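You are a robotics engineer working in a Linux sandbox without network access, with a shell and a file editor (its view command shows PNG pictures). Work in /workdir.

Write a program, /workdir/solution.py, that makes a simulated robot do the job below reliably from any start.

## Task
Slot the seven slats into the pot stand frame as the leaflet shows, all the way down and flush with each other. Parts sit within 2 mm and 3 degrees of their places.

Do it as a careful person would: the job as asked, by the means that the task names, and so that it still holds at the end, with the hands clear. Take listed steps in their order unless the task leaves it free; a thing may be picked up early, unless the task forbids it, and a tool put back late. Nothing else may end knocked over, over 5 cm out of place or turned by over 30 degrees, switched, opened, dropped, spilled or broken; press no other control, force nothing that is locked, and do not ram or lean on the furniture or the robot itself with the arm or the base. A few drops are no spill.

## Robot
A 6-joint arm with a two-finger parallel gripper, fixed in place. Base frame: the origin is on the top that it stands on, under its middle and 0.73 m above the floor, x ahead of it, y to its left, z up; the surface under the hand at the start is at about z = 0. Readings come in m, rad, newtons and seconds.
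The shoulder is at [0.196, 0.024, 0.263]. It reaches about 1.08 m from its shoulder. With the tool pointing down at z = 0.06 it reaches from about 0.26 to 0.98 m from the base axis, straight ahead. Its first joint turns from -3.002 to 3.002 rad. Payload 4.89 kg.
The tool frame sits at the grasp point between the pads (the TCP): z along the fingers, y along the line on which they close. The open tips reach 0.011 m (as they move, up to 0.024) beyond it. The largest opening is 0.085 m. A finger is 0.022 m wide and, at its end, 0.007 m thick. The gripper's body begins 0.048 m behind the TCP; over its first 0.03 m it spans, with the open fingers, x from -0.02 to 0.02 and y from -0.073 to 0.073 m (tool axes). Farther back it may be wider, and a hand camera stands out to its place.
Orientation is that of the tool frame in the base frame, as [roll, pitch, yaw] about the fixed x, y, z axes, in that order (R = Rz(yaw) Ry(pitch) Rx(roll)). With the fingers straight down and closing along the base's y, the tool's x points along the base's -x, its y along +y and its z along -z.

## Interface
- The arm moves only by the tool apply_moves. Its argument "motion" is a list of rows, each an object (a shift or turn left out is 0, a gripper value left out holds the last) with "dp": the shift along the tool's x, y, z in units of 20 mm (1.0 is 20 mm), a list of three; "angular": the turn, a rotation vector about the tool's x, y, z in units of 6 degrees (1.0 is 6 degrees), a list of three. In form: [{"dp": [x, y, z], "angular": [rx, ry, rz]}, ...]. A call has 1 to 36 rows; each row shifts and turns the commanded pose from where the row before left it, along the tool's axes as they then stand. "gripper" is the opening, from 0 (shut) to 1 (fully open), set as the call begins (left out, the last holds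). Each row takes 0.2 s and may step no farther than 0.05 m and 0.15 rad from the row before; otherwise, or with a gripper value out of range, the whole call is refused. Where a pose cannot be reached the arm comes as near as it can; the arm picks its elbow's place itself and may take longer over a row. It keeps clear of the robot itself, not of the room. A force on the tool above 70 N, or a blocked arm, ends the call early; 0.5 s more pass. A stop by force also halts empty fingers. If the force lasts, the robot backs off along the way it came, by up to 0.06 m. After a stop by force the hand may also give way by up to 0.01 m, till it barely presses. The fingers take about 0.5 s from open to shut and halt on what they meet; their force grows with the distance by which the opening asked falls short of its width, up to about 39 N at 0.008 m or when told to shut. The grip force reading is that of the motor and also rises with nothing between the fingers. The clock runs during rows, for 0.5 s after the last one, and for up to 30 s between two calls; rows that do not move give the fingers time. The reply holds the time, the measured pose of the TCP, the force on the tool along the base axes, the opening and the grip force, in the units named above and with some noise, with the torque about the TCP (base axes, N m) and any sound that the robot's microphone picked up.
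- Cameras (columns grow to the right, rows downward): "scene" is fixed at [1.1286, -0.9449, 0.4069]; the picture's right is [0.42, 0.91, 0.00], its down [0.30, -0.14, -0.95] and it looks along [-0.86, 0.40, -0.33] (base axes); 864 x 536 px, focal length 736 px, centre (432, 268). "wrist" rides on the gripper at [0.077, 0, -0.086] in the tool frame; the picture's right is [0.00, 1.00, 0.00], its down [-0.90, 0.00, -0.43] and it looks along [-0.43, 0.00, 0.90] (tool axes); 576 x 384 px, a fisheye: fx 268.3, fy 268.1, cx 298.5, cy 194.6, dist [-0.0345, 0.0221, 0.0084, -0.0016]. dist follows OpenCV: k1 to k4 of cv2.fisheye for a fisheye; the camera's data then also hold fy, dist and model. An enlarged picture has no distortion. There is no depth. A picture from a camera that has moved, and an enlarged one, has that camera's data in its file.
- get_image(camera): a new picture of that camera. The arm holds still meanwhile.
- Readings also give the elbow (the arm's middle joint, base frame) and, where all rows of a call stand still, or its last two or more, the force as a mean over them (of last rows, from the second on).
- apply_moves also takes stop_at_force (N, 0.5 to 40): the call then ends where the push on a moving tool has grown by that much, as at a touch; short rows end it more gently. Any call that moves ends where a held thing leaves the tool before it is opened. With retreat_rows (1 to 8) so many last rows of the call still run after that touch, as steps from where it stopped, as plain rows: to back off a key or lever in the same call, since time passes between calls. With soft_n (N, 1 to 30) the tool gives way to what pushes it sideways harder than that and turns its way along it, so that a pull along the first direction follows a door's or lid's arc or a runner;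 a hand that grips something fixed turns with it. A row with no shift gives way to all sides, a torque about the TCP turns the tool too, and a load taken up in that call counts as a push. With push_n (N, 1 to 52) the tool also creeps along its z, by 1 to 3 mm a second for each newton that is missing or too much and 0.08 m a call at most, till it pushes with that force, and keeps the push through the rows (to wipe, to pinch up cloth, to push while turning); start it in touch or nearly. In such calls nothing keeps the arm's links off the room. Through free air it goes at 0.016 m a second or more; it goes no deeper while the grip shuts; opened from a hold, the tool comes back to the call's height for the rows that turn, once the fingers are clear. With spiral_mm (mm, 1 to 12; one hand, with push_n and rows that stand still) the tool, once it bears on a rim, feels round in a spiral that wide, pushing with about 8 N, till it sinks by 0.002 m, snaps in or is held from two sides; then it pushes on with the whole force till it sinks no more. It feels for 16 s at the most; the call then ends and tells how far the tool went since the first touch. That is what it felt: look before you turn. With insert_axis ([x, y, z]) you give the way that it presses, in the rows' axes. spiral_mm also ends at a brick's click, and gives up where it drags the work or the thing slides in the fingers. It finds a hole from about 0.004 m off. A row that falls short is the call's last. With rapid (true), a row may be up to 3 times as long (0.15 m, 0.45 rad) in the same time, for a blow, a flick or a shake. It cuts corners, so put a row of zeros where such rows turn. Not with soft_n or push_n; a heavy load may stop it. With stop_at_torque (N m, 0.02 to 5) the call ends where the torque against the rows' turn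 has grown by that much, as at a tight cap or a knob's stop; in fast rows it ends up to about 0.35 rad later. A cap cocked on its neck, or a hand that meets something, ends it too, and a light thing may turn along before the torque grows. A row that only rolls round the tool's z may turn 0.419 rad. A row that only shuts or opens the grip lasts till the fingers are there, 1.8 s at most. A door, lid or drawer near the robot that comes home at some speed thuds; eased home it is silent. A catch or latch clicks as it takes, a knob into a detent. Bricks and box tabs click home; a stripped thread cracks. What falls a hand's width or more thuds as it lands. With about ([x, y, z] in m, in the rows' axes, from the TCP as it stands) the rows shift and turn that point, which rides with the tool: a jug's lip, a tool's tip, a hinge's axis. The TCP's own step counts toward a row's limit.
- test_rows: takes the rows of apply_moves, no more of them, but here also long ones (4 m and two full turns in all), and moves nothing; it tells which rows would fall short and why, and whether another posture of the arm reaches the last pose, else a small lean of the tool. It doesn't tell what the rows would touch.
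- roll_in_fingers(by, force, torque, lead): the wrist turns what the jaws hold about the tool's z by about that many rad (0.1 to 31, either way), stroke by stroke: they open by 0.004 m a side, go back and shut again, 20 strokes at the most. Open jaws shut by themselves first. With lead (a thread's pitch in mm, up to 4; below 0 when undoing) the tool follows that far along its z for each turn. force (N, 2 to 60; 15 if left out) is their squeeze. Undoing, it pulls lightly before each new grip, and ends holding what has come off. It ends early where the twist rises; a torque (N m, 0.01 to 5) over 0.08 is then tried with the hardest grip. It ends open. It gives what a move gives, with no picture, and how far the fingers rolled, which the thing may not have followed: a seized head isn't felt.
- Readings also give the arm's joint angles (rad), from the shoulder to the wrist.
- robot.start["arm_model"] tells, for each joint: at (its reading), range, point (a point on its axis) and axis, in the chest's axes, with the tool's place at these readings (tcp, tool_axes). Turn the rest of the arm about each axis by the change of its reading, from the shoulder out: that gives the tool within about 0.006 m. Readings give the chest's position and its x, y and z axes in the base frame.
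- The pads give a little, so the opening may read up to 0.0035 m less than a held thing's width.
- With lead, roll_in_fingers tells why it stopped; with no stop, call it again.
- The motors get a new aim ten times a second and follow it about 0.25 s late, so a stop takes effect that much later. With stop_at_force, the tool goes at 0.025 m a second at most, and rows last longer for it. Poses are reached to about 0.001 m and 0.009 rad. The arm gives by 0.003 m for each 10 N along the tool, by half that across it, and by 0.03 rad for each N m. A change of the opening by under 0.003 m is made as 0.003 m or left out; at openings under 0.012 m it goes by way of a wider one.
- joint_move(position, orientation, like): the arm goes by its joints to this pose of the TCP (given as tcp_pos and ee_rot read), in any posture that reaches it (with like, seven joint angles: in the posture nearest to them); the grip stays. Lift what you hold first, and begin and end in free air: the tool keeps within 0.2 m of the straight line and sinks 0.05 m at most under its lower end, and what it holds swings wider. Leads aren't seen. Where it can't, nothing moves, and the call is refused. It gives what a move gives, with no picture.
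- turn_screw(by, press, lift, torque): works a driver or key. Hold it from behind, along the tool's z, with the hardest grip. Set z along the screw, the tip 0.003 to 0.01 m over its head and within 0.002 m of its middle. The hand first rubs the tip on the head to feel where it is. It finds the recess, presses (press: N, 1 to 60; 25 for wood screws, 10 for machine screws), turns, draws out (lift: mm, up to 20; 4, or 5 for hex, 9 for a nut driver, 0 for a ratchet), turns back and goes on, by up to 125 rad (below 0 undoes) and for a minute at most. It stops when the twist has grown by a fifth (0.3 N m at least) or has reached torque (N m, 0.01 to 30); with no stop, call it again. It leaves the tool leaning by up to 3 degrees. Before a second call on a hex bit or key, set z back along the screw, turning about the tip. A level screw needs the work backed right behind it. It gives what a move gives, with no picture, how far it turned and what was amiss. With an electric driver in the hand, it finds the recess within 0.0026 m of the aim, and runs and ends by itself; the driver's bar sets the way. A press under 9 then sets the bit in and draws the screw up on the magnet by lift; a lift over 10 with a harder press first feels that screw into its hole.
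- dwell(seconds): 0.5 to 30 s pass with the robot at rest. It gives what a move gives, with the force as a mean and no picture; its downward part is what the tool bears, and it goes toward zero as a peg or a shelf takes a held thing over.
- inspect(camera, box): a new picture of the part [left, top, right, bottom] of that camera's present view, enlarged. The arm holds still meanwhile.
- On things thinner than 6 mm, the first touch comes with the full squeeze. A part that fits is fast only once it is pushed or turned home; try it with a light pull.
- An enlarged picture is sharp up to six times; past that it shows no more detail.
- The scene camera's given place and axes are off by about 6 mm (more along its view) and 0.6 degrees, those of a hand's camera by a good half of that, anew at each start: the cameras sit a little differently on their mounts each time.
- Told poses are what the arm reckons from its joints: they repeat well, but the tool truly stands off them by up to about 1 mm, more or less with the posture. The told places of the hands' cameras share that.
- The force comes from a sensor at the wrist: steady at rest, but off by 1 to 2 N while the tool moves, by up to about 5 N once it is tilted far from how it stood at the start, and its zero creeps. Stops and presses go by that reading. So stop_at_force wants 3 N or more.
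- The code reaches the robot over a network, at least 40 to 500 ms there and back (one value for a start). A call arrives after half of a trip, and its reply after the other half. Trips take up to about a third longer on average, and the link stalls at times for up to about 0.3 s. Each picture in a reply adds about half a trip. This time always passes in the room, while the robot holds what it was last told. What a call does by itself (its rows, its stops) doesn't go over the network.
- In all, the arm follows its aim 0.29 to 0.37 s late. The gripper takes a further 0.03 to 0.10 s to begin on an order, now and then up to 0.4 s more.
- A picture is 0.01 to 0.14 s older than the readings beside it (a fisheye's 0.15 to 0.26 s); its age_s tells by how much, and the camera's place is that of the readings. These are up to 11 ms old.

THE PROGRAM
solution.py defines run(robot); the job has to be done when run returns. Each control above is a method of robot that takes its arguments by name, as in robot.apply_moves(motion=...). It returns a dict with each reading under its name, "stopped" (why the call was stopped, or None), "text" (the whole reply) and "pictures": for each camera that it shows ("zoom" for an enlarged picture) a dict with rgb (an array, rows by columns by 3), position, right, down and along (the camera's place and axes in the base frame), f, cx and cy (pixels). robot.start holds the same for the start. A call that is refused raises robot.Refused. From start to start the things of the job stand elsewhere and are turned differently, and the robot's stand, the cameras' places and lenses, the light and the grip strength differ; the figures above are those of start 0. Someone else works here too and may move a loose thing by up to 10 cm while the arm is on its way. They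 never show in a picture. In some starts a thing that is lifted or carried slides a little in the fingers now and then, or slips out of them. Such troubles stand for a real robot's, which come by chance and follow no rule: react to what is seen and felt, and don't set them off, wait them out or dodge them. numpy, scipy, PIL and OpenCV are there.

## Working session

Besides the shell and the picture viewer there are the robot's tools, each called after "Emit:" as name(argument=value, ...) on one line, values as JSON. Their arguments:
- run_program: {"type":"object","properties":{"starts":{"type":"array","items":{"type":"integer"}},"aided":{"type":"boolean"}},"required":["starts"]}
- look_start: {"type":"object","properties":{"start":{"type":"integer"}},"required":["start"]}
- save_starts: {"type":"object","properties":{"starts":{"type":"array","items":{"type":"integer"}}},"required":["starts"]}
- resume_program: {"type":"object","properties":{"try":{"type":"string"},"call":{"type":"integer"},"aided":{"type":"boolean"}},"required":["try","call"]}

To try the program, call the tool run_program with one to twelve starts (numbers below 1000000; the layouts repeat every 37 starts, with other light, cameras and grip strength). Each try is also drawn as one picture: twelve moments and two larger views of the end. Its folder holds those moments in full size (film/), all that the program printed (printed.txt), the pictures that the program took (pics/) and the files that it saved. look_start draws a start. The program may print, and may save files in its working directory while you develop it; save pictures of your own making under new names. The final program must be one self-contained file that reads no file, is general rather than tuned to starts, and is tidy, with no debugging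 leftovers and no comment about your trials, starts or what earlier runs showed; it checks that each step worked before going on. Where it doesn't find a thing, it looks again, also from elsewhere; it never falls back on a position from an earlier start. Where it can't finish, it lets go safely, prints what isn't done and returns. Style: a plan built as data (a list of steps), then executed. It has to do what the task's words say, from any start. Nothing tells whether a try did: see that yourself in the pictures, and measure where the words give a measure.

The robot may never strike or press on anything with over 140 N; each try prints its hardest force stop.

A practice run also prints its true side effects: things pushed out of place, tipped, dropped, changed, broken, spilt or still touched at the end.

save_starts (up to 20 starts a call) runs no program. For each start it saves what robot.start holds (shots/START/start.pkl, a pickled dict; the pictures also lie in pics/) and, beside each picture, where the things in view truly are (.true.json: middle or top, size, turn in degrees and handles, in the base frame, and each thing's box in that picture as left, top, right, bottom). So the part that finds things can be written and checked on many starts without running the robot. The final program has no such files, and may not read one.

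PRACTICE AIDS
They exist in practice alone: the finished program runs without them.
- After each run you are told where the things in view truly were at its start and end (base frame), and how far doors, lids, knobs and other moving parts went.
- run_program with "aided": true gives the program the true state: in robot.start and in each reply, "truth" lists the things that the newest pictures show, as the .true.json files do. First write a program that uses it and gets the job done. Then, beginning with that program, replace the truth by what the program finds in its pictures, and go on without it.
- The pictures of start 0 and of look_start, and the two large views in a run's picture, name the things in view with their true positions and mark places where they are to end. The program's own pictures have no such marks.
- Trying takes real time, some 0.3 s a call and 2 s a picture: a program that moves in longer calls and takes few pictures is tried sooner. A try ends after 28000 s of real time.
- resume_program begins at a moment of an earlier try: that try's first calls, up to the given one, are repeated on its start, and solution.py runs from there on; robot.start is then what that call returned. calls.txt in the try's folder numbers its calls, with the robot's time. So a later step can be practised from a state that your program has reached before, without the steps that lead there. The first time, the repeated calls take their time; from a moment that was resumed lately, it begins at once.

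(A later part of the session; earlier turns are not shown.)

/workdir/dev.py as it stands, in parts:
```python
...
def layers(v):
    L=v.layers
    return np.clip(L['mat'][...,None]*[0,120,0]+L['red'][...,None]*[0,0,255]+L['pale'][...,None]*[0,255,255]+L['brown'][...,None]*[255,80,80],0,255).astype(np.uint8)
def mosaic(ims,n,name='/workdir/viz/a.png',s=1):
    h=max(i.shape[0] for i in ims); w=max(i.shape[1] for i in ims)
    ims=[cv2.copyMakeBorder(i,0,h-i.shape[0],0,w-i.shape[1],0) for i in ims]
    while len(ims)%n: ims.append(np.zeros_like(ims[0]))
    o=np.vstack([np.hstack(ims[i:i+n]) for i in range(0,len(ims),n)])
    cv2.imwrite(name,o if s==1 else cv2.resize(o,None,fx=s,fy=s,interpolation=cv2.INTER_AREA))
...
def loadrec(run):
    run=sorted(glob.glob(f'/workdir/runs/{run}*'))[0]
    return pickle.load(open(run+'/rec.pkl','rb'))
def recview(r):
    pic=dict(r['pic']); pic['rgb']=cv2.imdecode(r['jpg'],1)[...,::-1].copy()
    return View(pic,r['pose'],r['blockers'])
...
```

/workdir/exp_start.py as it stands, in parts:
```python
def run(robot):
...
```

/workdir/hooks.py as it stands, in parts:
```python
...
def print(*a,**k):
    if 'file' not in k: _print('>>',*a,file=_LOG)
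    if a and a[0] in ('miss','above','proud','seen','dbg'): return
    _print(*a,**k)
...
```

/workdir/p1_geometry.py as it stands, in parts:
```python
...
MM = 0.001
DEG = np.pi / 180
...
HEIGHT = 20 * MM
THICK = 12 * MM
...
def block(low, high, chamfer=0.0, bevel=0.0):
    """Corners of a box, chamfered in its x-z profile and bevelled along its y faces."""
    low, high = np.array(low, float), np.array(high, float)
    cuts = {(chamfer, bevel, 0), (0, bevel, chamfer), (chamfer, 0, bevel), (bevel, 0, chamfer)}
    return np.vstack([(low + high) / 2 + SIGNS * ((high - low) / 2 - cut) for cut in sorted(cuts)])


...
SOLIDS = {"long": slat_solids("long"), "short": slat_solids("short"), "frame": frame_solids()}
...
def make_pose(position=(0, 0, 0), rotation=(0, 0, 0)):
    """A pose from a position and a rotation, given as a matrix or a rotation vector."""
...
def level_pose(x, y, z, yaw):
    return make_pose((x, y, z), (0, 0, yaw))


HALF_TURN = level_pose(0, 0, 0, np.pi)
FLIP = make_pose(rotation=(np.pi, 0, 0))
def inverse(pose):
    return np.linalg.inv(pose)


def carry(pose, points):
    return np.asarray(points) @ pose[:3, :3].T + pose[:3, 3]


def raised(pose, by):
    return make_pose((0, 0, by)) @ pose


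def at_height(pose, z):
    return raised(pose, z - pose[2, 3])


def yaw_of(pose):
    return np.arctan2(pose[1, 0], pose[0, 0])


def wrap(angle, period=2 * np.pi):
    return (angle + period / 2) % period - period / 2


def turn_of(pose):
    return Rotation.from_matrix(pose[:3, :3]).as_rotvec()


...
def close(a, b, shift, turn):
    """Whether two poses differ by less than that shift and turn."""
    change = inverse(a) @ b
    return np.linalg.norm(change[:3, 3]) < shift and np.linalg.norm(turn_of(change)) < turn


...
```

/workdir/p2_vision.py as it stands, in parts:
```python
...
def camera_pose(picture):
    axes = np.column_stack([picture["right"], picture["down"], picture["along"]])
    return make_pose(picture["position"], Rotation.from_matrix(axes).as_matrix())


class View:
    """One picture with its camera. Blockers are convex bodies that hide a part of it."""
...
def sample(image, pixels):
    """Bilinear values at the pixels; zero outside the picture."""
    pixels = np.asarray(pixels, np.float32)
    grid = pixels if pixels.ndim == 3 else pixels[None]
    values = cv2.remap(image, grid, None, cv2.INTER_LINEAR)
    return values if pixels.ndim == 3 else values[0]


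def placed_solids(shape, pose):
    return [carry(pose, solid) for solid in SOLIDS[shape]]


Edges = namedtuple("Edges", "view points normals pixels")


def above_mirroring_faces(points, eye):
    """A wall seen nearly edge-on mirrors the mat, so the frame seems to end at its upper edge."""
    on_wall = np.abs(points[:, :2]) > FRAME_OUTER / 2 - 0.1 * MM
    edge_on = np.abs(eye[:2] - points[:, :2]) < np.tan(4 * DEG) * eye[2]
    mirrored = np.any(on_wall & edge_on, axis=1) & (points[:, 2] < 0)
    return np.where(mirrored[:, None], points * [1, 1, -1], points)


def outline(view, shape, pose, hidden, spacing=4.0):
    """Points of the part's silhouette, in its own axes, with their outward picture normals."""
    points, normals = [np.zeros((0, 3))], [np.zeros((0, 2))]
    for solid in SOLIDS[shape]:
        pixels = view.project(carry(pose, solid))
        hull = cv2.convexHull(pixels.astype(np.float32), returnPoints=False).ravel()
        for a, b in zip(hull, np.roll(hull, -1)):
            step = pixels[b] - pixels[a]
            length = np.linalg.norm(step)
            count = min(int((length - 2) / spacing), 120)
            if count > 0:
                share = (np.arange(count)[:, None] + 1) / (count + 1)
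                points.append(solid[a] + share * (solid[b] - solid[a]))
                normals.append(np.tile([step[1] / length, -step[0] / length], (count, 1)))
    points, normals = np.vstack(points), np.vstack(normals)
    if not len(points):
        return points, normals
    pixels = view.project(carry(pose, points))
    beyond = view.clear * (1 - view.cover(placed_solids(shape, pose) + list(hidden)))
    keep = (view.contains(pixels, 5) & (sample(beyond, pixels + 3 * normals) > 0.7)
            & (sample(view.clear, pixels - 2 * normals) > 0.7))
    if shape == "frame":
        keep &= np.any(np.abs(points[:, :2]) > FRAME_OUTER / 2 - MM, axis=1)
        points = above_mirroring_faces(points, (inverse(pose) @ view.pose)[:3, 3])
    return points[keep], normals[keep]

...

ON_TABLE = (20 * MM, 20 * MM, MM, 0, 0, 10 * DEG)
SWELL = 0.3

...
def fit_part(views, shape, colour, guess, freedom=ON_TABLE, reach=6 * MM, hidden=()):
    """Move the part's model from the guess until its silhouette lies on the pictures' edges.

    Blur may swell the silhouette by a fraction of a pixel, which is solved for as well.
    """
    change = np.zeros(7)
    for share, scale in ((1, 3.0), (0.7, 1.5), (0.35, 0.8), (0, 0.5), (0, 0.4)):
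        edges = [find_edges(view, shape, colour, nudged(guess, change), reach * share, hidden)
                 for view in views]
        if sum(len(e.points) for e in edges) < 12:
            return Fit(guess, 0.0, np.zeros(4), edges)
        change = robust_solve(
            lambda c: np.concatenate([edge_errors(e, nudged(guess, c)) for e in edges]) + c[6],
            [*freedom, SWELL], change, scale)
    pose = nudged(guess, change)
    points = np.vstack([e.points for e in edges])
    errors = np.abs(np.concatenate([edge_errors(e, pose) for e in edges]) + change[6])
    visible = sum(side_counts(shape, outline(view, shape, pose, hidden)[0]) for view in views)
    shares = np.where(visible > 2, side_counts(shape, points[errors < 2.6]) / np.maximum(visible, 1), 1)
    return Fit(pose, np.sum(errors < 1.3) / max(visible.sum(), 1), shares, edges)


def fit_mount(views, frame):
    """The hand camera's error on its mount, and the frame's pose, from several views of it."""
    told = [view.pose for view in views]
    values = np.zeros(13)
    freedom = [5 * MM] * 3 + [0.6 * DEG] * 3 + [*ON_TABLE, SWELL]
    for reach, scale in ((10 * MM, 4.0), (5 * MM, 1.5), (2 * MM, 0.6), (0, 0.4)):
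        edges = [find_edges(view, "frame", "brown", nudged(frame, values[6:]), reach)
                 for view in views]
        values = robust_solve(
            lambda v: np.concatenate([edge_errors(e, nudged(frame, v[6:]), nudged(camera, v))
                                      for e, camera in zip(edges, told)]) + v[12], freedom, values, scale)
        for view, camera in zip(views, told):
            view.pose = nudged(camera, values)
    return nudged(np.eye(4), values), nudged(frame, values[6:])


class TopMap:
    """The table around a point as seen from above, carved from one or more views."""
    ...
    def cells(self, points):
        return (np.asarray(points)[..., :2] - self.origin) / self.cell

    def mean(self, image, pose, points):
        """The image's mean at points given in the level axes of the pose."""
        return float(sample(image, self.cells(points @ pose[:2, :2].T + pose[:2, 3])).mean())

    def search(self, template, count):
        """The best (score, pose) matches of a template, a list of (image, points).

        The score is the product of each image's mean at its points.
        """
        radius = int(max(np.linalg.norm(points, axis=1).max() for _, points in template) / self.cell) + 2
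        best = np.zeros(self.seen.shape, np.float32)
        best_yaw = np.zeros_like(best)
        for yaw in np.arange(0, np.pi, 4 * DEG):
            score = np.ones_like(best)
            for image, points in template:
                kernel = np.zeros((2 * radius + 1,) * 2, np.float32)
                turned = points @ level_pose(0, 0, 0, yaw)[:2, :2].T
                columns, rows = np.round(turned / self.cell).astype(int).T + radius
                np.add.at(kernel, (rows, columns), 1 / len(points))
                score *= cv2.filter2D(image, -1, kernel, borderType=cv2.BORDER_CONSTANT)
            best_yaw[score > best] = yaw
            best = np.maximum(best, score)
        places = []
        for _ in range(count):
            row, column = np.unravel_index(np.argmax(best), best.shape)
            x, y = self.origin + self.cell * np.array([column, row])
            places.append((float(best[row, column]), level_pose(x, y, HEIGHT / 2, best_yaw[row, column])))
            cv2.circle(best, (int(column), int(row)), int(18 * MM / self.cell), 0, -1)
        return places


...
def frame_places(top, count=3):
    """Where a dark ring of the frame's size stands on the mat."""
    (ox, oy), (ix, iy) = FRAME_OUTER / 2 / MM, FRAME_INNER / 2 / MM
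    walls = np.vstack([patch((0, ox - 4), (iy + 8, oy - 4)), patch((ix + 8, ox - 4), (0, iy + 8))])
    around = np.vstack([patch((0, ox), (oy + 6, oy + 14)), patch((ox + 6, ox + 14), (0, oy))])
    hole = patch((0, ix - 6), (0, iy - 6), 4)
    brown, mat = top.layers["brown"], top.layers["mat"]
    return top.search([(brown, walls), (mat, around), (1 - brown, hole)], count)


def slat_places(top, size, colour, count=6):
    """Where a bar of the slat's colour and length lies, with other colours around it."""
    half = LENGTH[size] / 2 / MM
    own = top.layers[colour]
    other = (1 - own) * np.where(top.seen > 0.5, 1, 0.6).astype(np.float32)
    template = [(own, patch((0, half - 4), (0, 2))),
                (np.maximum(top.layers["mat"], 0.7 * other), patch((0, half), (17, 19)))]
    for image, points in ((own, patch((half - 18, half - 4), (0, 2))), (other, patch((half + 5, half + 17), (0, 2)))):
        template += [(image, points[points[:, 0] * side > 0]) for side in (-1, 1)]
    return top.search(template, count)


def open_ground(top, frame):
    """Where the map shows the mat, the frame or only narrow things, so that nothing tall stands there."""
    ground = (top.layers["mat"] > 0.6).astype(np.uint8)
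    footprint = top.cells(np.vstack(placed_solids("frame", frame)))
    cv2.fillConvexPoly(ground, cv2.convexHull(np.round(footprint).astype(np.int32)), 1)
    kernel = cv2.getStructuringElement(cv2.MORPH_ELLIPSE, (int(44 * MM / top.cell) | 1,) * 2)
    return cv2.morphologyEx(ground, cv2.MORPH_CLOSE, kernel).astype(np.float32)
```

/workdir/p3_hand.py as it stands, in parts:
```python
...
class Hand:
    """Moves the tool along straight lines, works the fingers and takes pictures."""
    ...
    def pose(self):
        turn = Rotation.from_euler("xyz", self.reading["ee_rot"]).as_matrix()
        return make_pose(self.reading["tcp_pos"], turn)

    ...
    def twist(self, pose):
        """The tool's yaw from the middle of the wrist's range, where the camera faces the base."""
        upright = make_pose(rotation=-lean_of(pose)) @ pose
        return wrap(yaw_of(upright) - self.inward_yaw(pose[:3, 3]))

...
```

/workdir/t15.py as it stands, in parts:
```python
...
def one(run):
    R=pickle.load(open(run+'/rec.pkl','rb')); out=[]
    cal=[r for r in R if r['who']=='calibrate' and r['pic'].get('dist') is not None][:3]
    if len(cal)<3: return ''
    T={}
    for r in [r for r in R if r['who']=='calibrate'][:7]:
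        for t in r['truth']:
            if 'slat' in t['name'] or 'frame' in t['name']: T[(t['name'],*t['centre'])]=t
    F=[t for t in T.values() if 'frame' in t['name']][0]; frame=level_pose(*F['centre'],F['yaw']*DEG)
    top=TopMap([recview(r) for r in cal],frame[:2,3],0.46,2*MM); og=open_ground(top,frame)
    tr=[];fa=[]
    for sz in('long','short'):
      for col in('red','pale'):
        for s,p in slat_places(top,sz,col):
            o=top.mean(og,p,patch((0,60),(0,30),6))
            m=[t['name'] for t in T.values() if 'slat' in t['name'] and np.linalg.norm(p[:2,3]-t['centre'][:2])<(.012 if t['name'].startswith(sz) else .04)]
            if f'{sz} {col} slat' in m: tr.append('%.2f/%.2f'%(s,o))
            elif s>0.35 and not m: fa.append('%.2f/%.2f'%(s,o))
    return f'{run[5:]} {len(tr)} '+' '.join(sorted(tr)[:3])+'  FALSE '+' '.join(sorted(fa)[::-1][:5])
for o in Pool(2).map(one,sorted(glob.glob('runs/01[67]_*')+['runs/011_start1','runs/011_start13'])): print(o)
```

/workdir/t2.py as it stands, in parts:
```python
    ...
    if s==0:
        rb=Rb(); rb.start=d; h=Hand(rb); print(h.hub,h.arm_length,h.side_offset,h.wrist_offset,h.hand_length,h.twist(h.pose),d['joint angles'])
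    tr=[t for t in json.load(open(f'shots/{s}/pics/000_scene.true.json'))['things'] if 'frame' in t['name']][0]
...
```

```bash
cd /workdir && cat > t16.py <<'EOF'
from dev import *
from multiprocessing import Pool
def one(s):
    st=pickle.load(open(f'shots/{s}/start.pkl','rb'))
    class R: start=st
    h=Hand(R); pic=st['pictures']['scene']
    room=TopMap([View(pic,camera_pose(pic))],h.hub,1.1,5*MM,(3*MM,17*MM))
    T=json.load(open(glob.glob(f'shots/{s}/pics/*scene.true.json')[0]))
    T=T if isinstance(T,list) else T.get('things',T)
    F=[t for t in T if 'frame' in t['name']][0]; c=np.array(F['centre'][:2])
    cam=camera_pose(pic); aim=cam[:3,3]-cam[:3,2]*cam[2,3]/cam[2,2]
    b=lambda p: np.degrees(np.arctan2(*(p[:2]-h.hub[:2])[::-1])); r=lambda p: np.linalg.norm(p[:2]-h.hub[:2])
    return f"{s} "+' '.join('%.2f@%d'%(sc,1000*np.linalg.norm(p[:2,3]-c)) for sc,p in frame_places(room))+' | frame r %.2f b %.0f start r %.2f b %.0f z %.2f tw %.0f aim off %.2f hub %s'%(r(c),b(c),r(h.pose[:3,3]),b(h.pose[:3,3]),h.pose[2,3],h.twist(h.pose)/DEG,np.linalg.norm(aim[:2]-c),h.hub)
for o in Pool(2).map(one,range(37)): print(o)
EOF
python3 t16.py
```

```text
0 0.81@16 0.47@2 0.46@29 | frame r 0.77 b -71 start r 0.62 b -68 z 0.30 tw 68 aim off 0.38 hub [ 0.06 -0.    0.26]
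1 0.62@21 0.39@34 0.36@8 | frame r 0.65 b -73 start r 0.55 b -39 z 0.35 tw 39 aim off 0.37 hub [0.06 0.   0.26]
2 0.57@24 0.37@12 0.36@61 | frame r 0.71 b -70 start r 0.54 b -39 z 0.26 tw 39 aim off 0.32 hub [0.06 0.   0.26]
3 0.84@13 0.40@8 0.36@44 | frame r 0.73 b -79 start r 0.47 b -38 z 0.25 tw 38 aim off 0.31 hub [0.06 0.   0.26]
4 0.70@17 0.32@2 0.31@33 | frame r 0.72 b -69 start r 0.58 b -51 z 0.32 tw 51 aim off 0.40 hub [0.06 0.   0.26]
5 0.88@4 0.44@15 0.38@23 | frame r 0.76 b -73 start r 0.55 b -57 z 0.35 tw 57 aim off 0.28 hub [0.06 0.   0.26]
6 0.82@12 0.44@28 0.41@48 | frame r 0.77 b -74 start r 0.44 b -40 z 0.31 tw 40 aim off 0.40 hub [0.06 0.   0.26]
7 0.88@12 0.43@3 0.37@18 | frame r 0.73 b -70 start r 0.45 b -61 z 0.35 tw 61 aim off 0.33 hub [0.06 0.   0.26]
8 0.91@6 0.42@9 0.41@22 | frame r 0.77 b 73 start r 0.41 b 51 z 0.35 tw -51 aim off 0.37 hub [ 0.06 -0.    0.26]
9 0.88@20 0.46@24 0.37@35 | frame r 0.75 b -66 start r 0.79 b -104 z 0.29 tw 104 aim off 0.32 hub [0.06 0.   0.26]
10 0.53@11 0.36@128 0.33@24 | frame r 0.68 b -72 start r 0.43 b -46 z 0.34 tw 46 aim off 0.79 hub [0.06 0.   0.26]
11 0.92@24 0.42@42 0.42@7 | frame r 0.65 b -75 start r 0.44 b -66 z 0.30 tw 66 aim off 0.24 hub [ 0.06 -0.    0.26]
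12 0.91@1 0.46@15 0.43@72 | frame r 0.71 b -66 start r 0.53 b -99 z 0.27 tw 99 aim off 0.34 hub [ 0.06 -0.    0.26]
13 0.76@19 0.46@51 0.41@23 | frame r 0.80 b -66 start r 0.39 b -45 z 0.33 tw 45 aim off 0.53 hub [0.06 0.   0.26]
14 0.56@22 0.39@131 0.35@5 | frame r 0.74 b -64 start r 0.49 b -29 z 0.26 tw 29 aim off 0.43 hub [0.06 0.   0.26]
15 0.85@9 0.48@21 0.41@30 | frame r 0.71 b -69 start r 0.54 b -81 z 0.34 tw 81 aim off 0.47 hub [0.06 0.   0.26]
16 0.67@16 0.43@38 0.42@38 | frame r 0.68 b -66 start r 0.47 b -93 z 0.30 tw 93 aim off 0.38 hub [ 0.06 -0.    0.26]
17 0.87@7 0.43@20 0.40@22 | frame r 0.69 b -75 start r 0.43 b -56 z 0.29 tw 56 aim off 0.27 hub [ 0.06 -0.    0.26]
18 0.83@20 0.43@20 0.38@42 | frame r 0.69 b -71 start r 0.79 b -108 z 0.35 tw 108 aim off 0.30 hub [0.06 0.   0.26]
19 0.83@32 0.50@50 0.43@15 | frame r 0.77 b -78 start r 0.79 b -103 z 0.35 tw 103 aim off 0.35 hub [0.06 0.   0.26]
20 0.78@12 0.38@17 0.36@16 | frame r 0.67 b 77 start r 0.59 b 125 z 0.35 tw -125 aim off 0.34 hub [ 0.06 -0.    0.26]
21 0.93@16 0.42@23 0.40@20 | frame r 0.69 b -74 start r 0.80 b -111 z 0.22 tw 111 aim off 0.31 hub [0.06 0.   0.26]
22 0.67@18 0.38@17 0.34@59 | frame r 0.75 b -78 start r 0.79 b -105 z 0.32 tw 105 aim off 0.33 hub [0.06 0.   0.26]
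23 0.89@10 0.43@25 0.41@74 | frame r 0.74 b -70 start r 0.58 b -93 z 0.30 tw 93 aim off 0.27 hub [ 0.06 -0.    0.26]
24 0.84@3 0.42@11 0.40@35 | frame r 0.73 b -67 start r 0.45 b -75 z 0.32 tw 75 aim off 0.28 hub [ 0.06 -0.    0.26]
25 0.82@10 0.38@26 0.37@35 | frame r 0.70 b -69 start r 0.79 b -104 z 0.28 tw 104 aim off 0.34 hub [0.06 0.   0.26]
26 0.84@3 0.39@17 0.39@22 | frame r 0.61 b -59 start r 0.59 b -50 z 0.29 tw 50 aim off 0.53 hub [ 0.06 -0.    0.26]
27 0.81@23 0.41@13 0.39@10 | frame r 0.81 b -66 start r 0.49 b -47 z 0.25 tw 47 aim off 0.39 hub [ 0.06 -0.    0.26]
28 0.80@3 0.37@23 0.36@26 | frame r 0.74 b -77 start r 0.43 b -37 z 0.26 tw 37 aim off 0.47 hub [ 0.06 -0.    0.26]
29 0.94@11 0.43@11 0.40@24 | frame r 0.68 b -66 start r 0.42 b -62 z 0.34 tw 62 aim off 0.32 hub [ 0.06 -0.    0.26]
30 0.85@20 0.48@37 0.43@40 | frame r 0.75 b -75 start r 0.57 b -55 z 0.33 tw 55 aim off 0.33 hub [0.06 0.   0.26]
31 0.72@29 0.52@45 0.46@14 | frame r 0.78 b -75 start r 0.54 b -49 z 0.26 tw 49 aim off 0.47 hub [0.06 0.   0.26]
32 0.89@13 0.42@11 0.41@16 | frame r 0.77 b -74 start r 0.48 b -73 z 0.34 tw 73 aim off 0.24 hub [0.06 0.   0.26]
33 0.94@7 0.48@8 0.41@17 | frame r 0.79 b -67 start r 0.62 b -67 z 0.25 tw 67 aim off 0.34 hub [0.06 0.   0.26]
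34 0.64@35 0.40@13 0.38@51 | frame r 0.65 b -66 start r 0.47 b -95 z 0.30 tw 95 aim off 0.63 hub [0.06 0.   0.26]
35 0.84@24 0.48@21 0.42@35 | frame r 0.73 b -74 start r 0.48 b -27 z 0.32 tw 27 aim off 0.40 hub [0.06 0.   0.26]
36 0.60@12 0.42@27 0.33@37 | frame r 0.70 b -69 start r 0.45 b -26 z 0.27 tw 26 aim off 0.50 hub [ 0.06 -0.    0.26]
```

```bash
cd /workdir && cat > t17.py <<'EOF'
from dev import *
from multiprocessing import Pool
def one(run):
    R=pickle.load(open(run+'/rec.pkl','rb'))
    cal=[r for r in R if r['who']=='calibrate' and r['pic'].get('dist') is not None][:3]
    if len(cal)<3: return None
    F=[t for r in cal for t in r['truth'] if 'frame' in t['name']][0]; frame=level_pose(*F['centre'],F['yaw']*DEG)
    st=pickle.load(open(f"shots/{int(run.split('start')[1])%37}/start.pkl",'rb'))
    class Rb: start=st
    h=Hand(Rb)
    views=[recview(r) for r in cal]
    top=TopMap(views,frame[:2,3],0.46,2*MM); og=open_ground(top,frame)
    im=layers(top); im[og<.5]=im[og<.5]//3+60
    for rad in (0.44,0.62): cv2.circle(im,tuple(np.round(top.cells(h.hub)).astype(int).tolist()),int(rad/top.cell),(255,255,255),1)
    im=np.ascontiguousarray(im[::-1]); cv2.putText(im,run[5:],(5,20),0,.6,(255,255,255),2)
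    return im
ims=[i for i in Pool(2).map(one,sorted(glob.glob('runs/01[67]_*'))) if i is not None]
mosaic(ims,5,s=0.75)
EOF
python3 t17.py
```

```text
(no output)
```

View /workdir/viz/a.png

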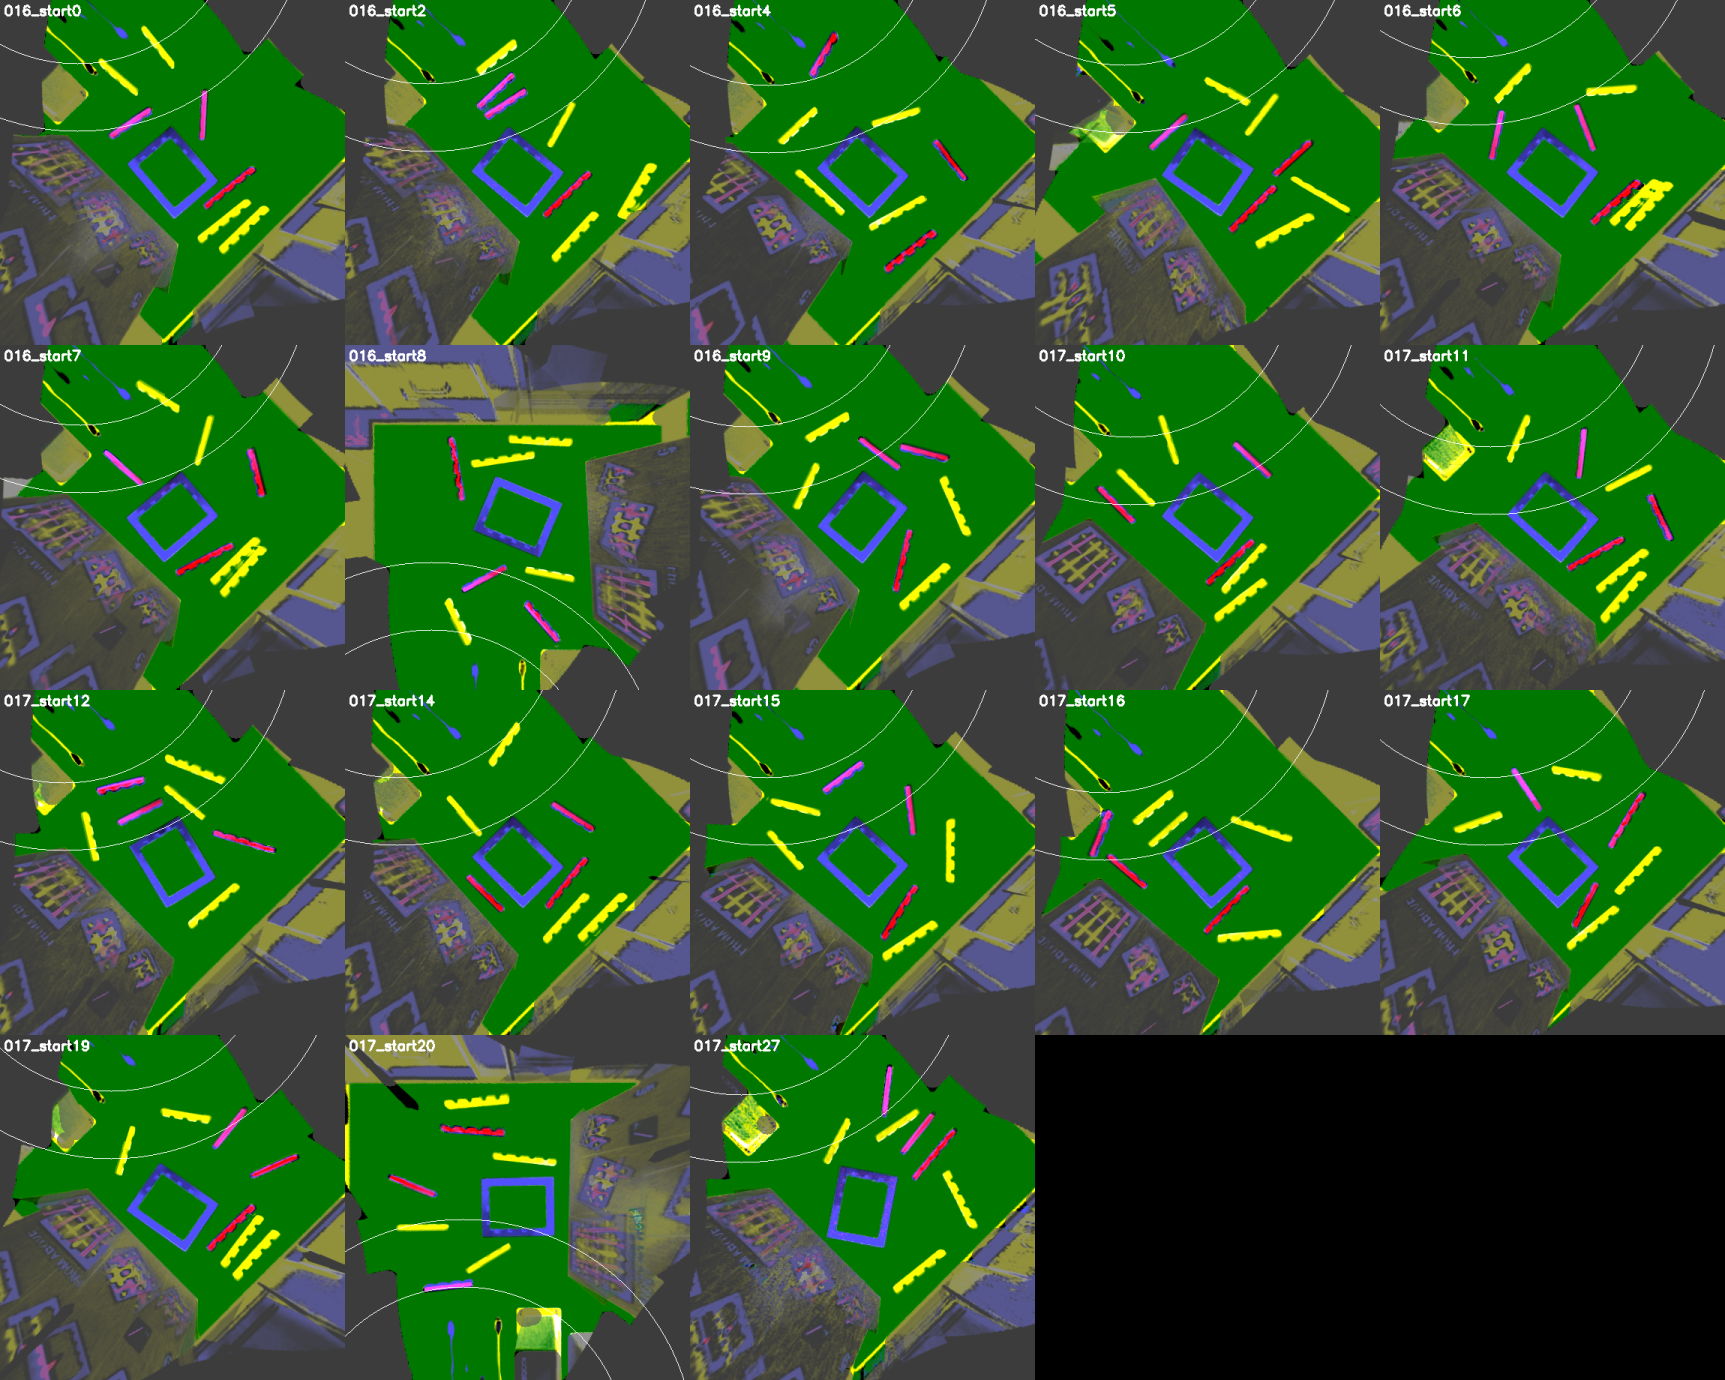

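```bash
cd /workdir && cat > t18.py <<'EOF'
from dev import *
ims=[]
for s in (21,18,25,20):
    st=pickle.load(open(f'shots/{s}/start.pkl','rb'))
    for c in ('scene','wrist'):
        im=np.ascontiguousarray(st['pictures'][c]['rgb'][...,::-1]); cv2.putText(im,str(s),(5,25),0,.8,(0,255,255),2); ims.append(im)
    print(s,st['joint angles'],st['tcp_pos'])
    T=json.load(open(glob.glob(f'shots/{s}/pics/*scene.true.json')[0])); T=T if isinstance(T,list) else T.get('things',T)
    print([t for t in T if 'leaflet' in t['name']])
mosaic(ims,2,s=0.8)
EOF
python3 t18.py; cat runs/018_start21/printed.txt | cut -c1-400
```

```text
21 [-2.108, 0.796, 0.0, 1.023, 1.822, 1.573, -2.108] [-0.2264, -0.7425, 0.2219]
[{'name': 'pot stand leaflet', 'centre': [0.094, -0.862, 0.133], 'size': [0.42, 0.193, 0.265], 'yaw': 134.0, 'tilt': 0, 'foot_top_z': [0.0, 0.265], 'box': [0, 113, 329, 396]}]
18 [-2.061, 0.75, 0.0, 0.775, 1.524, 1.571, -2.061] [-0.1899, -0.7522, 0.3498]
[{'name': 'pot stand leaflet', 'centre': [0.093, -0.847, 0.133], 'size': [0.42, 0.193, 0.265], 'yaw': 136.0, 'tilt': 0, 'foot_top_z': [0.0, 0.265], 'box': [58, 104, 374, 353]}]
25 [-1.983, 0.745, 0.0, 0.963, 1.709, 1.571, -1.983] [-0.1281, -0.765, 0.2791]
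[{'name': 'pot stand leaflet', 'centre': [0.168, -0.84, 0.133], 'size': [0.42, 0.193, 0.265], 'yaw': 136.0, 'tilt': 0, 'foot_top_z': [0.0, 0.265], 'box': [0, 119, 307, 412]}]
20 [1.955, 0.227, 0.0, 1.573, 1.799, 1.573, 1.955] [-0.2805, 0.485, 0.3461]
[]
zero every row is in reach
up would fall short: row 1 (row 1: the arm would meet the robot's body; short by 0.025 m and 0.0 rad; no clear posture reaches the last pose from here; it does with the tool turned by [0.0, 0.262, 0.0] rad about the base axes)
down every row is in reach
out every row is in reach
inn would fall short: row 1 (row 1: the arm would meet the robot's body; short by 0.029 m and 0.0 rad; no clear posture reaches the last pose from here; it does with the tool turned by [0.192, 0.192, 0.0] rad about the base axes)
side every row is in reach
side5 every row is in reach
side10 every row is in reach
back would fall short: row 1 (row 1: the arm would meet the robot's body; short by 0.026 m and 0.0 rad; no clear posture reaches the last pose from here; it does with the tool turned by [0.192, 0.192, 0.0] rad about the base axes)
upside every row is in reach
```

View /workdir/viz/a.png

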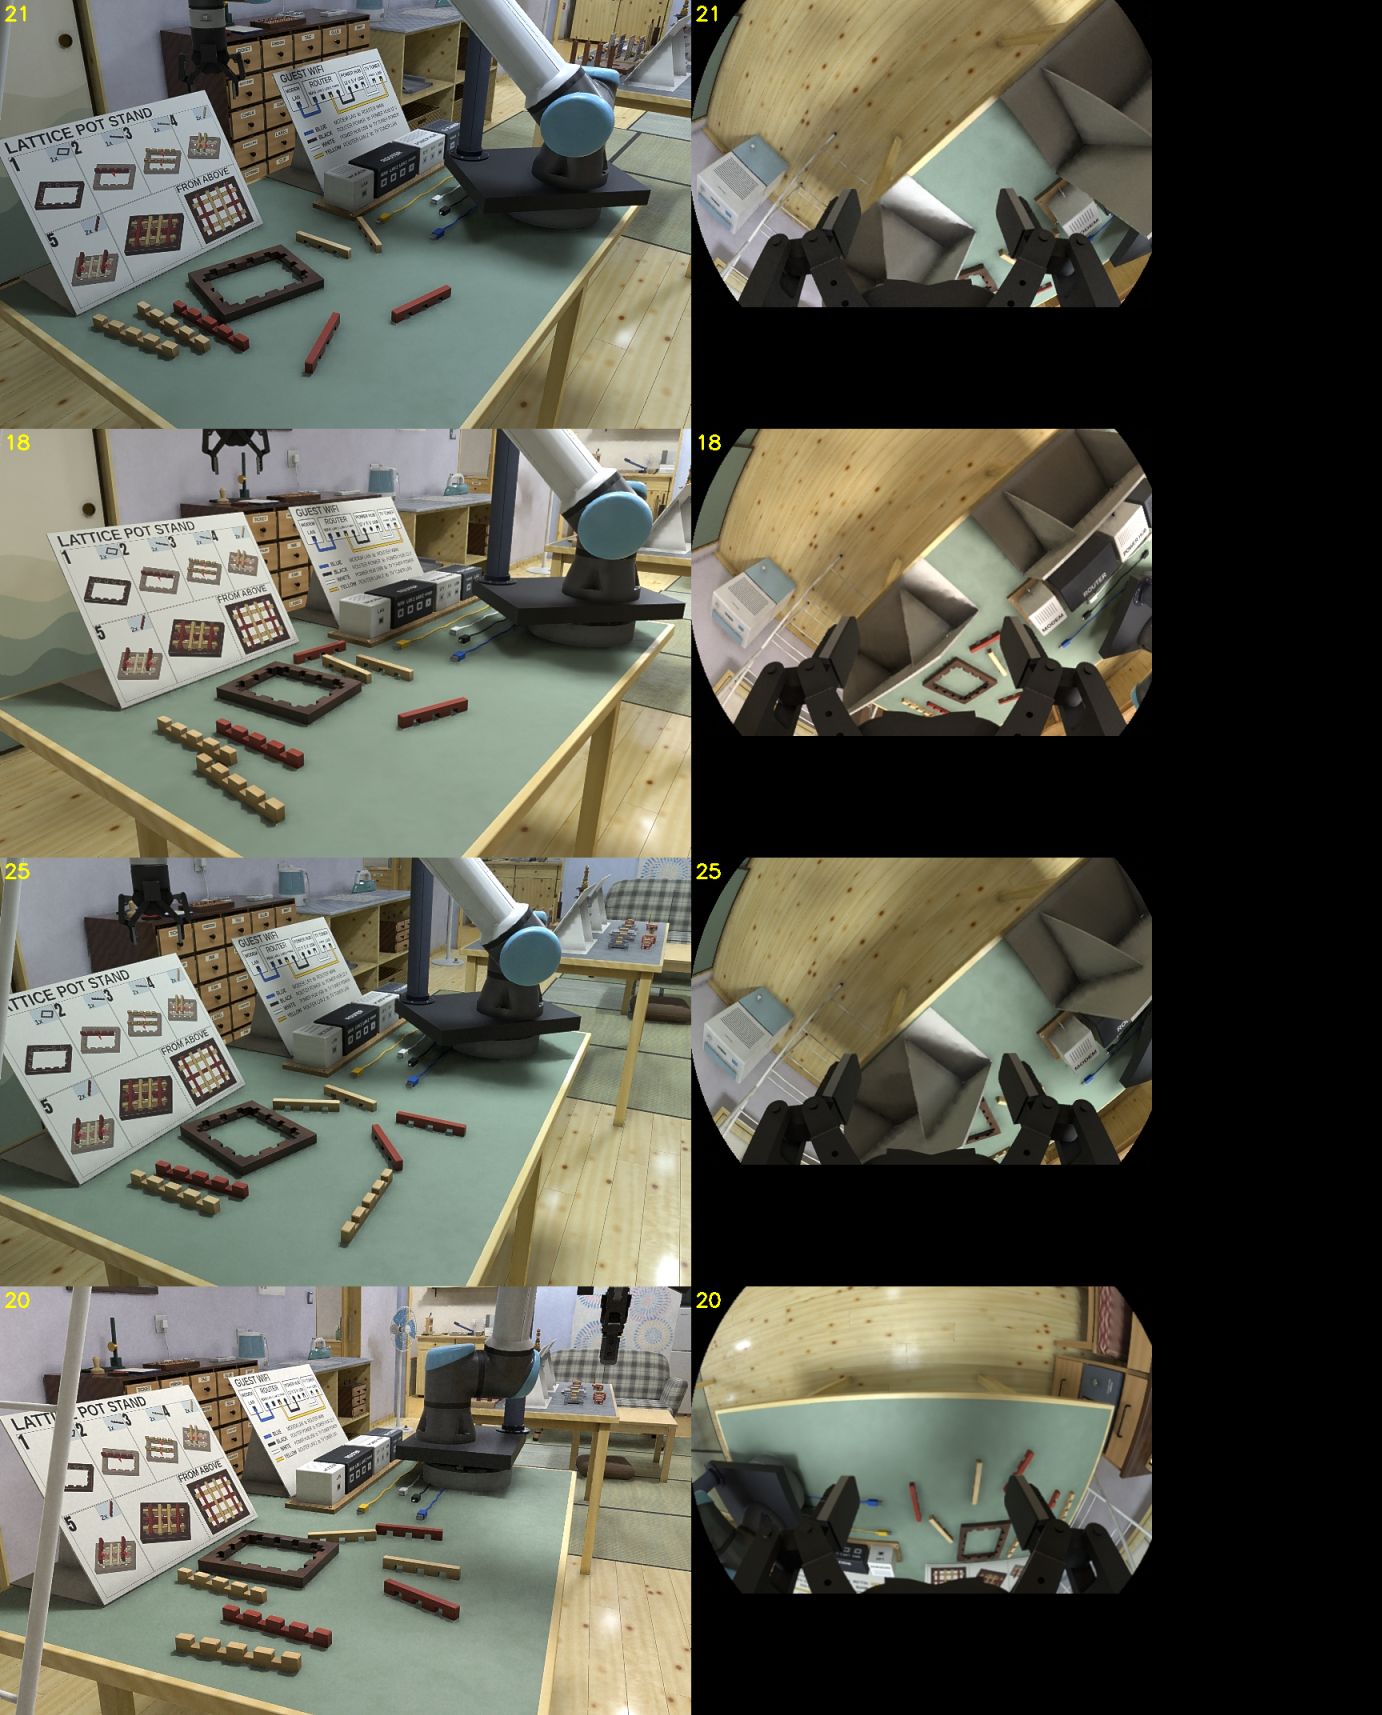

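```bash
cd /workdir && mkdir -p old && cp p1_geometry.py old/p1_v17.txt && cp p2_vision.py old/p2_v17.txt && cp p3_hand.py old/p3_v17.txt && cp p4_job.py old/p4_v17.txt
python3 - <<'EOF'
import re
s=open('p1_geometry.py').read()
s=s.replace('''def at_height(pose, z):
    return raised(pose, z - pose[2, 3])
''','''def at_height(pose, z):
    return raised(pose, z - pose[2, 3])


def moved_to(pose, position):
    return make_pose(position, pose[:3, :3])
''')
s=s.rstrip('\n')+'''


def placed_solids(shape, pose):
    return [carry(pose, solid) for solid in SOLIDS[shape]]


def same_way(part, other):
    """The part's pose, turned end for end if need be, to point as the other pose does."""
    return part if part[:3, 0] @ other[:3, 0] > 0 else part @ HALF_TURN


def four_ways(slat):
    """The slat's pose rolled onto each of its four faces."""
    return [slat @ make_pose(rotation=(quarters * np.pi / 2, 0, 0)) for quarters in range(4)]


def as_it_lies(slat):
    """The slat's pose with z through whichever face is uppermost."""
    return max(four_ways(slat), key=lambda pose: pose[2, 2])


def on_its_side(slat):
    return abs(slat[2, 1]) > abs(slat[2, 2])


def cross_section(slat):
    """The slat's width and height as it lies."""
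    return (HEIGHT, THICK) if on_its_side(slat) else (THICK, HEIGHT)


def on_table(slat):
    """The level pose on the table that is under the given one and points the same way."""
    return level_pose(*slat[:2, 3], cross_section(slat)[1] / 2, yaw_of(slat))


def stands_upright(slat):
    """Whether the slat stands on the table as it is to sit in the frame."""
    return close(slat, on_table(slat), 4 * MM, 8 * DEG)


'''
open('p1_geometry.py','w').write(s)

s=open('p2_vision.py').read()
s=s.replace('''def placed_solids(shape, pose):
    return [carry(pose, solid) for solid in SOLIDS[shape]]


''','')
s=s.replace('''ON_TABLE = (20 * MM, 20 * MM, MM, 0, 0, 10 * DEG)
''','''# How freely a fit may shift a part along, across and up, and turn it about these directions.
ON_TABLE = (20 * MM, 20 * MM, MM, 0, 0, 10 * DEG)
ANYHOW = (20 * MM, 20 * MM, 20 * MM, 3 * DEG, 10 * DEG, 10 * DEG)
IN_HAND = (6 * MM, 0.6 * MM, 1.5 * MM, 0.3 * DEG, 3 * DEG, 0.4 * DEG)
''')
s=s.replace('''    change = np.zeros(7)
    for share, scale''','''    if on_its_side(guess):
        freedom = np.take(freedom, [0, 2, 1, 3, 5, 4])
    change = np.zeros(7)
    for share, scale''')
s=s.replace('''def fit_mount(views, frame):''','''def fit_loose_slat(views, size, colour, place, freedom, hidden):
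    """The best fit of a slat at the place, on whichever face it may lie."""
    guesses = [raised(way, (cross_section(way)[1] - HEIGHT) / 2) for way in four_ways(place)]
    return max((fit_part(views, size, colour, guess, freedom, 9 * MM, hidden) for guess in guesses),
               key=lambda fit: fit.support)


def fit_mount(views, frame):''')
s=s.replace('''    def mean(self, image, pose, points):
        """The image's mean at points given in the level axes of the pose."""
        return float(sample(image, self.cells(points @ pose[:2, :2].T + pose[:2, 3])).mean())

    def search(self, template, count):
        """The best (score, pose) matches of a template, a list of (image, points).
''','''    def values(self, image, pose, points):
        """The image's values at points given in the level axes of the pose."""
        return sample(image, self.cells(points @ pose[:2, :2].T + pose[:2, 3]))

    def distances(self, mask):
        """How far each cell of the mask lies from its border."""
        return cv2.distanceTransform(np.pad(mask, 1).astype(np.uint8), cv2.DIST_L2, 5)[1:-1, 1:-1] * self.cell

    def search(self, template, count, apart):
        """The best (score, pose) matches of a template, a list of (image, points).
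''')
s=s.replace("int(18 * MM / self.cell), 0, -1)","int(apart / self.cell), 0, -1)")
s=s.replace("(1 - brown, hole)], count)","(1 - brown, hole)], count, 0.2)")
s=s.replace('''def slat_places(top, size, colour, count=6):''','''def slat_places(top, size, colour):''')
s=s.replace("return top.search(template, count)","return top.search(template, 6, 18 * MM)")
s=s.rstrip('\n')+'''


def bare_mat(top):
    """The largest stretch of mat in the map on which nothing lies."""
    _, labels, stats, _ = cv2.connectedComponentsWithStats((top.layers["mat"] > 0.6).astype(np.uint8))
    return labels == 1 + np.argmax(np.append(stats[1:, cv2.CC_STAT_AREA], 0))


'''
open('p2_vision.py','w').write(s)
EOF
cat > p3_hand.py <<'EOF'
# ------------------------------------------------------------------ the arm and hand

class Trouble(Exception):
    """A step did not work out."""


FULL_OPENING = 85 * MM
CAMERA_IN_TOOL = (77 * MM, 0, -86 * MM)
WIDE_BOX = [125, 10, 471, 366]


def tip_reach(opening):
    """How far the finger tips stand beyond the TCP."""
    return float(np.interp(opening, np.array([17, 29, 42, 85]) * MM, np.array([24.3, 23.6, 22.2, 11]) * MM))


def finger_drop(pose, opening):
    """How far the fingers' lowest corner lies under the TCP."""
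    return np.abs(pose[2, :3]) @ [11 * MM, opening / 2 + 7 * MM, tip_reach(opening)]


def gripper_bodies(opening):
    """The gripper's fingers, links and palm as convex bodies in the tool's axes."""
    tip, inner = tip_reach(opening), opening / 2
    finger = block((-12 * MM, inner, tip - 40 * MM), (12 * MM, inner + 15 * MM, tip + MM))
    links = np.vstack([block((-20 * MM, inner + MM, tip - 44 * MM), (20 * MM, inner + 24 * MM, tip - 32 * MM)),
                       block((-20 * MM, 9 * MM, -62 * MM), (20 * MM, 72 * MM, -44 * MM))])
    palm = block((-30 * MM, -45 * MM, -80 * MM), (22 * MM, 45 * MM, -57 * MM))
    return [finger, links, finger * [1, -1, 1], links * [1, -1, 1], palm]


def tool_pose(position, yaw, lean=(0, 0, 0)):
    """The tool pointing down with its x along yaw, then leaned about its own level axes."""
    return level_pose(*position, yaw) @ FLIP @ make_pose(rotation=lean)


def lean_of(pose):
    """The turn, in the tool's axes, that has taken it away from pointing straight down."""
    down = -pose[2, :3]
    axis = np.cross(down, [0, 0, 1])
    size = np.linalg.norm(axis)
    return axis / max(size, 1e-9) * np.arctan2(size, down[2])


def heading_of(pose):
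    """The tool's yaw with its lean taken out."""
    return yaw_of(pose @ make_pose(rotation=-lean_of(pose)))


def backed_off(pose, by):
    return pose @ make_pose((0, 0, -by))


def rows_through(poses):
    """The rows of a call that lead from the first pose through the others."""
    changes = [inverse(a) @ b for a, b in zip(poses, poses[1:])]
    return [{"dp": (change[:3, 3] / (20 * MM)).tolist(), "angular": (turn_of(change) / (6 * DEG)).tolist()}
            for change in changes]


class Hand:
    """Moves the tool along straight lines, works the fingers and takes pictures."""

    def __init__(self, robot):
        self.robot = robot
        self.reading = robot.start
        self.aim = self.pose
        self.squeezing = False
        seen = inverse(self.pose) @ camera_pose(robot.start["pictures"]["wrist"])
        self.mount = moved_to(seen, CAMERA_IN_TOOL)
        model = robot.start["arm_model"]
        points, axes = np.array(model["point"]), np.array(model["axis"])
        across = np.eye(3) - np.outer(axes[1], axes[1])
        self.hub = points[0] + robot.start["chest position"]
        self.arm_length = sum(np.linalg.norm(across @ (points[b] - points[a])) for a, b in ((1, 3), (3, 4)))
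        self.side_offset = abs((points[5] - points[0]) @ axes[1])
        self.wrist_offset = np.linalg.norm(across @ (points[6] - points[4]) - (
            (points[6] - points[4]) @ axes[6]) * axes[6])
        self.hand_length = (np.array(model["tcp"]) - points[5]) @ axes[6]

    @property
    def pose(self):
        turn = Rotation.from_euler("xyz", self.reading["ee_rot"]).as_matrix()
        return make_pose(self.reading["tcp_pos"], turn)

    @property
    def opening(self):
        return self.reading["width"]

    @property
    def holding(self):
        return self.squeezing and self.opening > THICK / 2

    def polar(self, position):
        """Level distance and bearing of the position from the first joint."""
        x, y = position[:2] - self.hub[:2]
        return np.array([np.hypot(x, y), np.arctan2(y, x)])

    def point_at(self, radius, bearing, height):
        return np.append(self.hub[:2] + radius * np.array([np.cos(bearing), np.sin(bearing)]), height)

    def outward(self, position):
        """Level direction from the first joint to the position."""
        bearing = self.polar(position)[1]
        return np.array([np.cos(bearing), np.sin(bearing), 0])

    def facing(self, position, twist=0.0, lean=(0, 0, 0)):
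        """The tool at the position, twisted from the middle of the wrist's range."""
        return tool_pose(position, self.polar(np.asarray(position))[1] + np.pi + twist, lean)

    def twist(self, pose):
        """The tool's yaw from the middle of the wrist's range, where the camera faces the base."""
        return wrap(heading_of(pose) - self.polar(pose[:3, 3])[1] - np.pi)

    def slack(self, pose):
        """How far the arm is from being fully stretched at this tool pose."""
        wrist = pose[:3, 3] - self.hand_length * pose[:3, 2] - self.hub
        out = np.sqrt(max(wrist[0] ** 2 + wrist[1] ** 2 - self.side_offset ** 2, 0))
        lean = np.arctan2(pose[:3, 2] @ self.outward(pose[:3, 3]), -pose[2, 2])
        return self.arm_length - np.hypot(out - self.wrist_offset * np.cos(lean),
                                          wrist[2] - self.wrist_offset * np.sin(lean))

    def reaching(self, point, axis, back=0.0):
        """The most upright tool pose in reach, back from the point, whose jaws lie along axis."""
        out = self.outward(point)
        axis = -axis if axis @ out > 0 else axis
        for lean in np.arange(0, 41) * DEG:
            z = out * np.sin(lean) - np.array([0, 0, np.cos(lean)])
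            y = np.cross(z, axis)
            y /= np.linalg.norm(y)
            pose = make_pose(point - back * z, np.column_stack([np.cross(y, z), y, z]))
            if self.slack(pose) > 3 * MM:
                return pose
        raise Trouble("a slat lies out of reach")

    def path(self, start, goal, step):
        """Poses along a straight line, turning the way round that the wrist allows."""
        leans, twists = [lean_of(p) for p in (start, goal)], [self.twist(p) for p in (start, goal)]
        swing = abs(wrap(self.polar(goal[:3, 3])[1] - self.polar(start[:3, 3])[1]))
        turn = abs(twists[1] - twists[0]) + np.linalg.norm(leans[1] - leans[0]) + 1.5 * swing
        count = int(np.ceil(max(np.linalg.norm(goal[:3, 3] - start[:3, 3]) / step, turn / 0.13, 1)))
        ends = ((start[:3, 3], goal[:3, 3]), twists, leans)
        return [self.facing(*[a + share * (b - a) for a, b in ends]) for share in np.arange(1, count + 1) / count]

    def can_move(self, *goals):
        reply = self.robot.test_rows(motion=rows_through([self.aim, *goals]))
        return "every row is in reach" in reply["text"]

    def move(self, *goals, step=30 * MM, opening=None, settle=0, touch=None):
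        """Go through the goals; with touch, only until that force is felt. True if it got there."""
        poses = [self.aim]
        for goal in goals:
            poses += self.path(poses[-1], goal, step)
        poses += [poses[-1]] * settle
        options = {"stop_at_force": touch} if touch else {}
        if opening is not None:
            options["gripper"] = opening / FULL_OPENING
        for first in range(0, len(poses) - 1, 36):
            leg = poses[first:first + 37]
            self.send(rows_through(leg), **options)
            if self.reading["stopped"] or not close(leg[-1], self.pose, 8 * MM, 2.5 * DEG):
                nearest = min(leg, key=lambda pose: np.linalg.norm(pose[:3, 3] - self.pose[:3, 3]))
                on_course = close(nearest, self.pose, step + 8 * MM, DEG)
                self.aim = moved_to(nearest, self.pose[:3, 3]) if on_course else self.pose
                return False
            self.aim = leg[-1]
        return True

    def send(self, rows, **options):
        """One call to the arm, after which what the fingers held must still be there."""
        held = self.holding and "gripper" not in options
        self.reading = self.robot.apply_moves(motion=rows, **options)
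        if "gripper" in options:
            self.squeezing = options["gripper"] == 0
        if held and not self.holding:
            self.aim = self.pose
            raise Trouble("the slat slipped out of the fingers")

    def go(self, *goals, **options):
        """A move through free air, which has to arrive."""
        if not self.move(*goals, **options):
            raise Trouble("the arm was held up on its way")

    def toward(self, goal, **options):
        """Move by what the measured pose lacks of the goal."""
        return self.move(self.aim @ inverse(self.pose) @ goal, **options)

    def work_down(self, force, radius):
        """Push straight down with that force while circling a little, as one eases a part in."""
        axes = self.aim[:3, :3]
        ring = np.array([(0, 0), (1, 0), (0, 1), (-1, 0), (0, -1), (1, 0), (0, 0)]) * radius
        steps = [level_pose(0, 0, 0, yaw_of(self.aim))[:3, :2] @ step @ axes for step in np.diff(ring, axis=0)]
        rows = [{"dp": (dp / (20 * MM)).tolist()} for step in steps for dp in (step, 0 * step)]
        self.send(rows, push_n=force, insert_axis=(-axes[2]).tolist())
        self.aim = moved_to(self.aim, self.pose[:3, 3])

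    def set_opening(self, opening):
        self.move(opening=opening, settle=1)

    def look(self, box=None):
        """A view from the hand camera: all of it, or the box enlarged."""
        if box is None:
            picture = self.robot.get_image(camera="wrist")["pictures"]["wrist"]
        else:
            picture = self.robot.inspect(camera="wrist", box=box)["pictures"]["zoom"]
        bodies = [carry(self.pose, body) for body in gripper_bodies(self.opening)]
        return View(picture, self.pose @ self.mount, bodies)

    def look_from_room(self):
        picture = self.robot.get_image(camera="scene")["pictures"]["scene"]
        return View(picture, camera_pose(picture))


EOF
cat > t19.py <<'EOF'
exec(open('p1_geometry.py').read()); exec(open('p2_vision.py').read()); exec(open('p3_hand.py').read())
for yaw,lean in ((0.3,(0.2,-0.4,0)),(2.5,(0,0.78,0)),(-1,(0,0,0))):
    p=tool_pose((1,2,3),yaw,lean); print(heading_of(p),lean_of(p))
EOF
python3 t19.py
```

```text
0.30000000000000004 [ 0.2 -0.4  0. ]
2.5 [-1.35824322e-16  7.80000000e-01  0.00000000e+00]
-1.0 [-1.49975978e-23  0.00000000e+00  0.00000000e+00]
```

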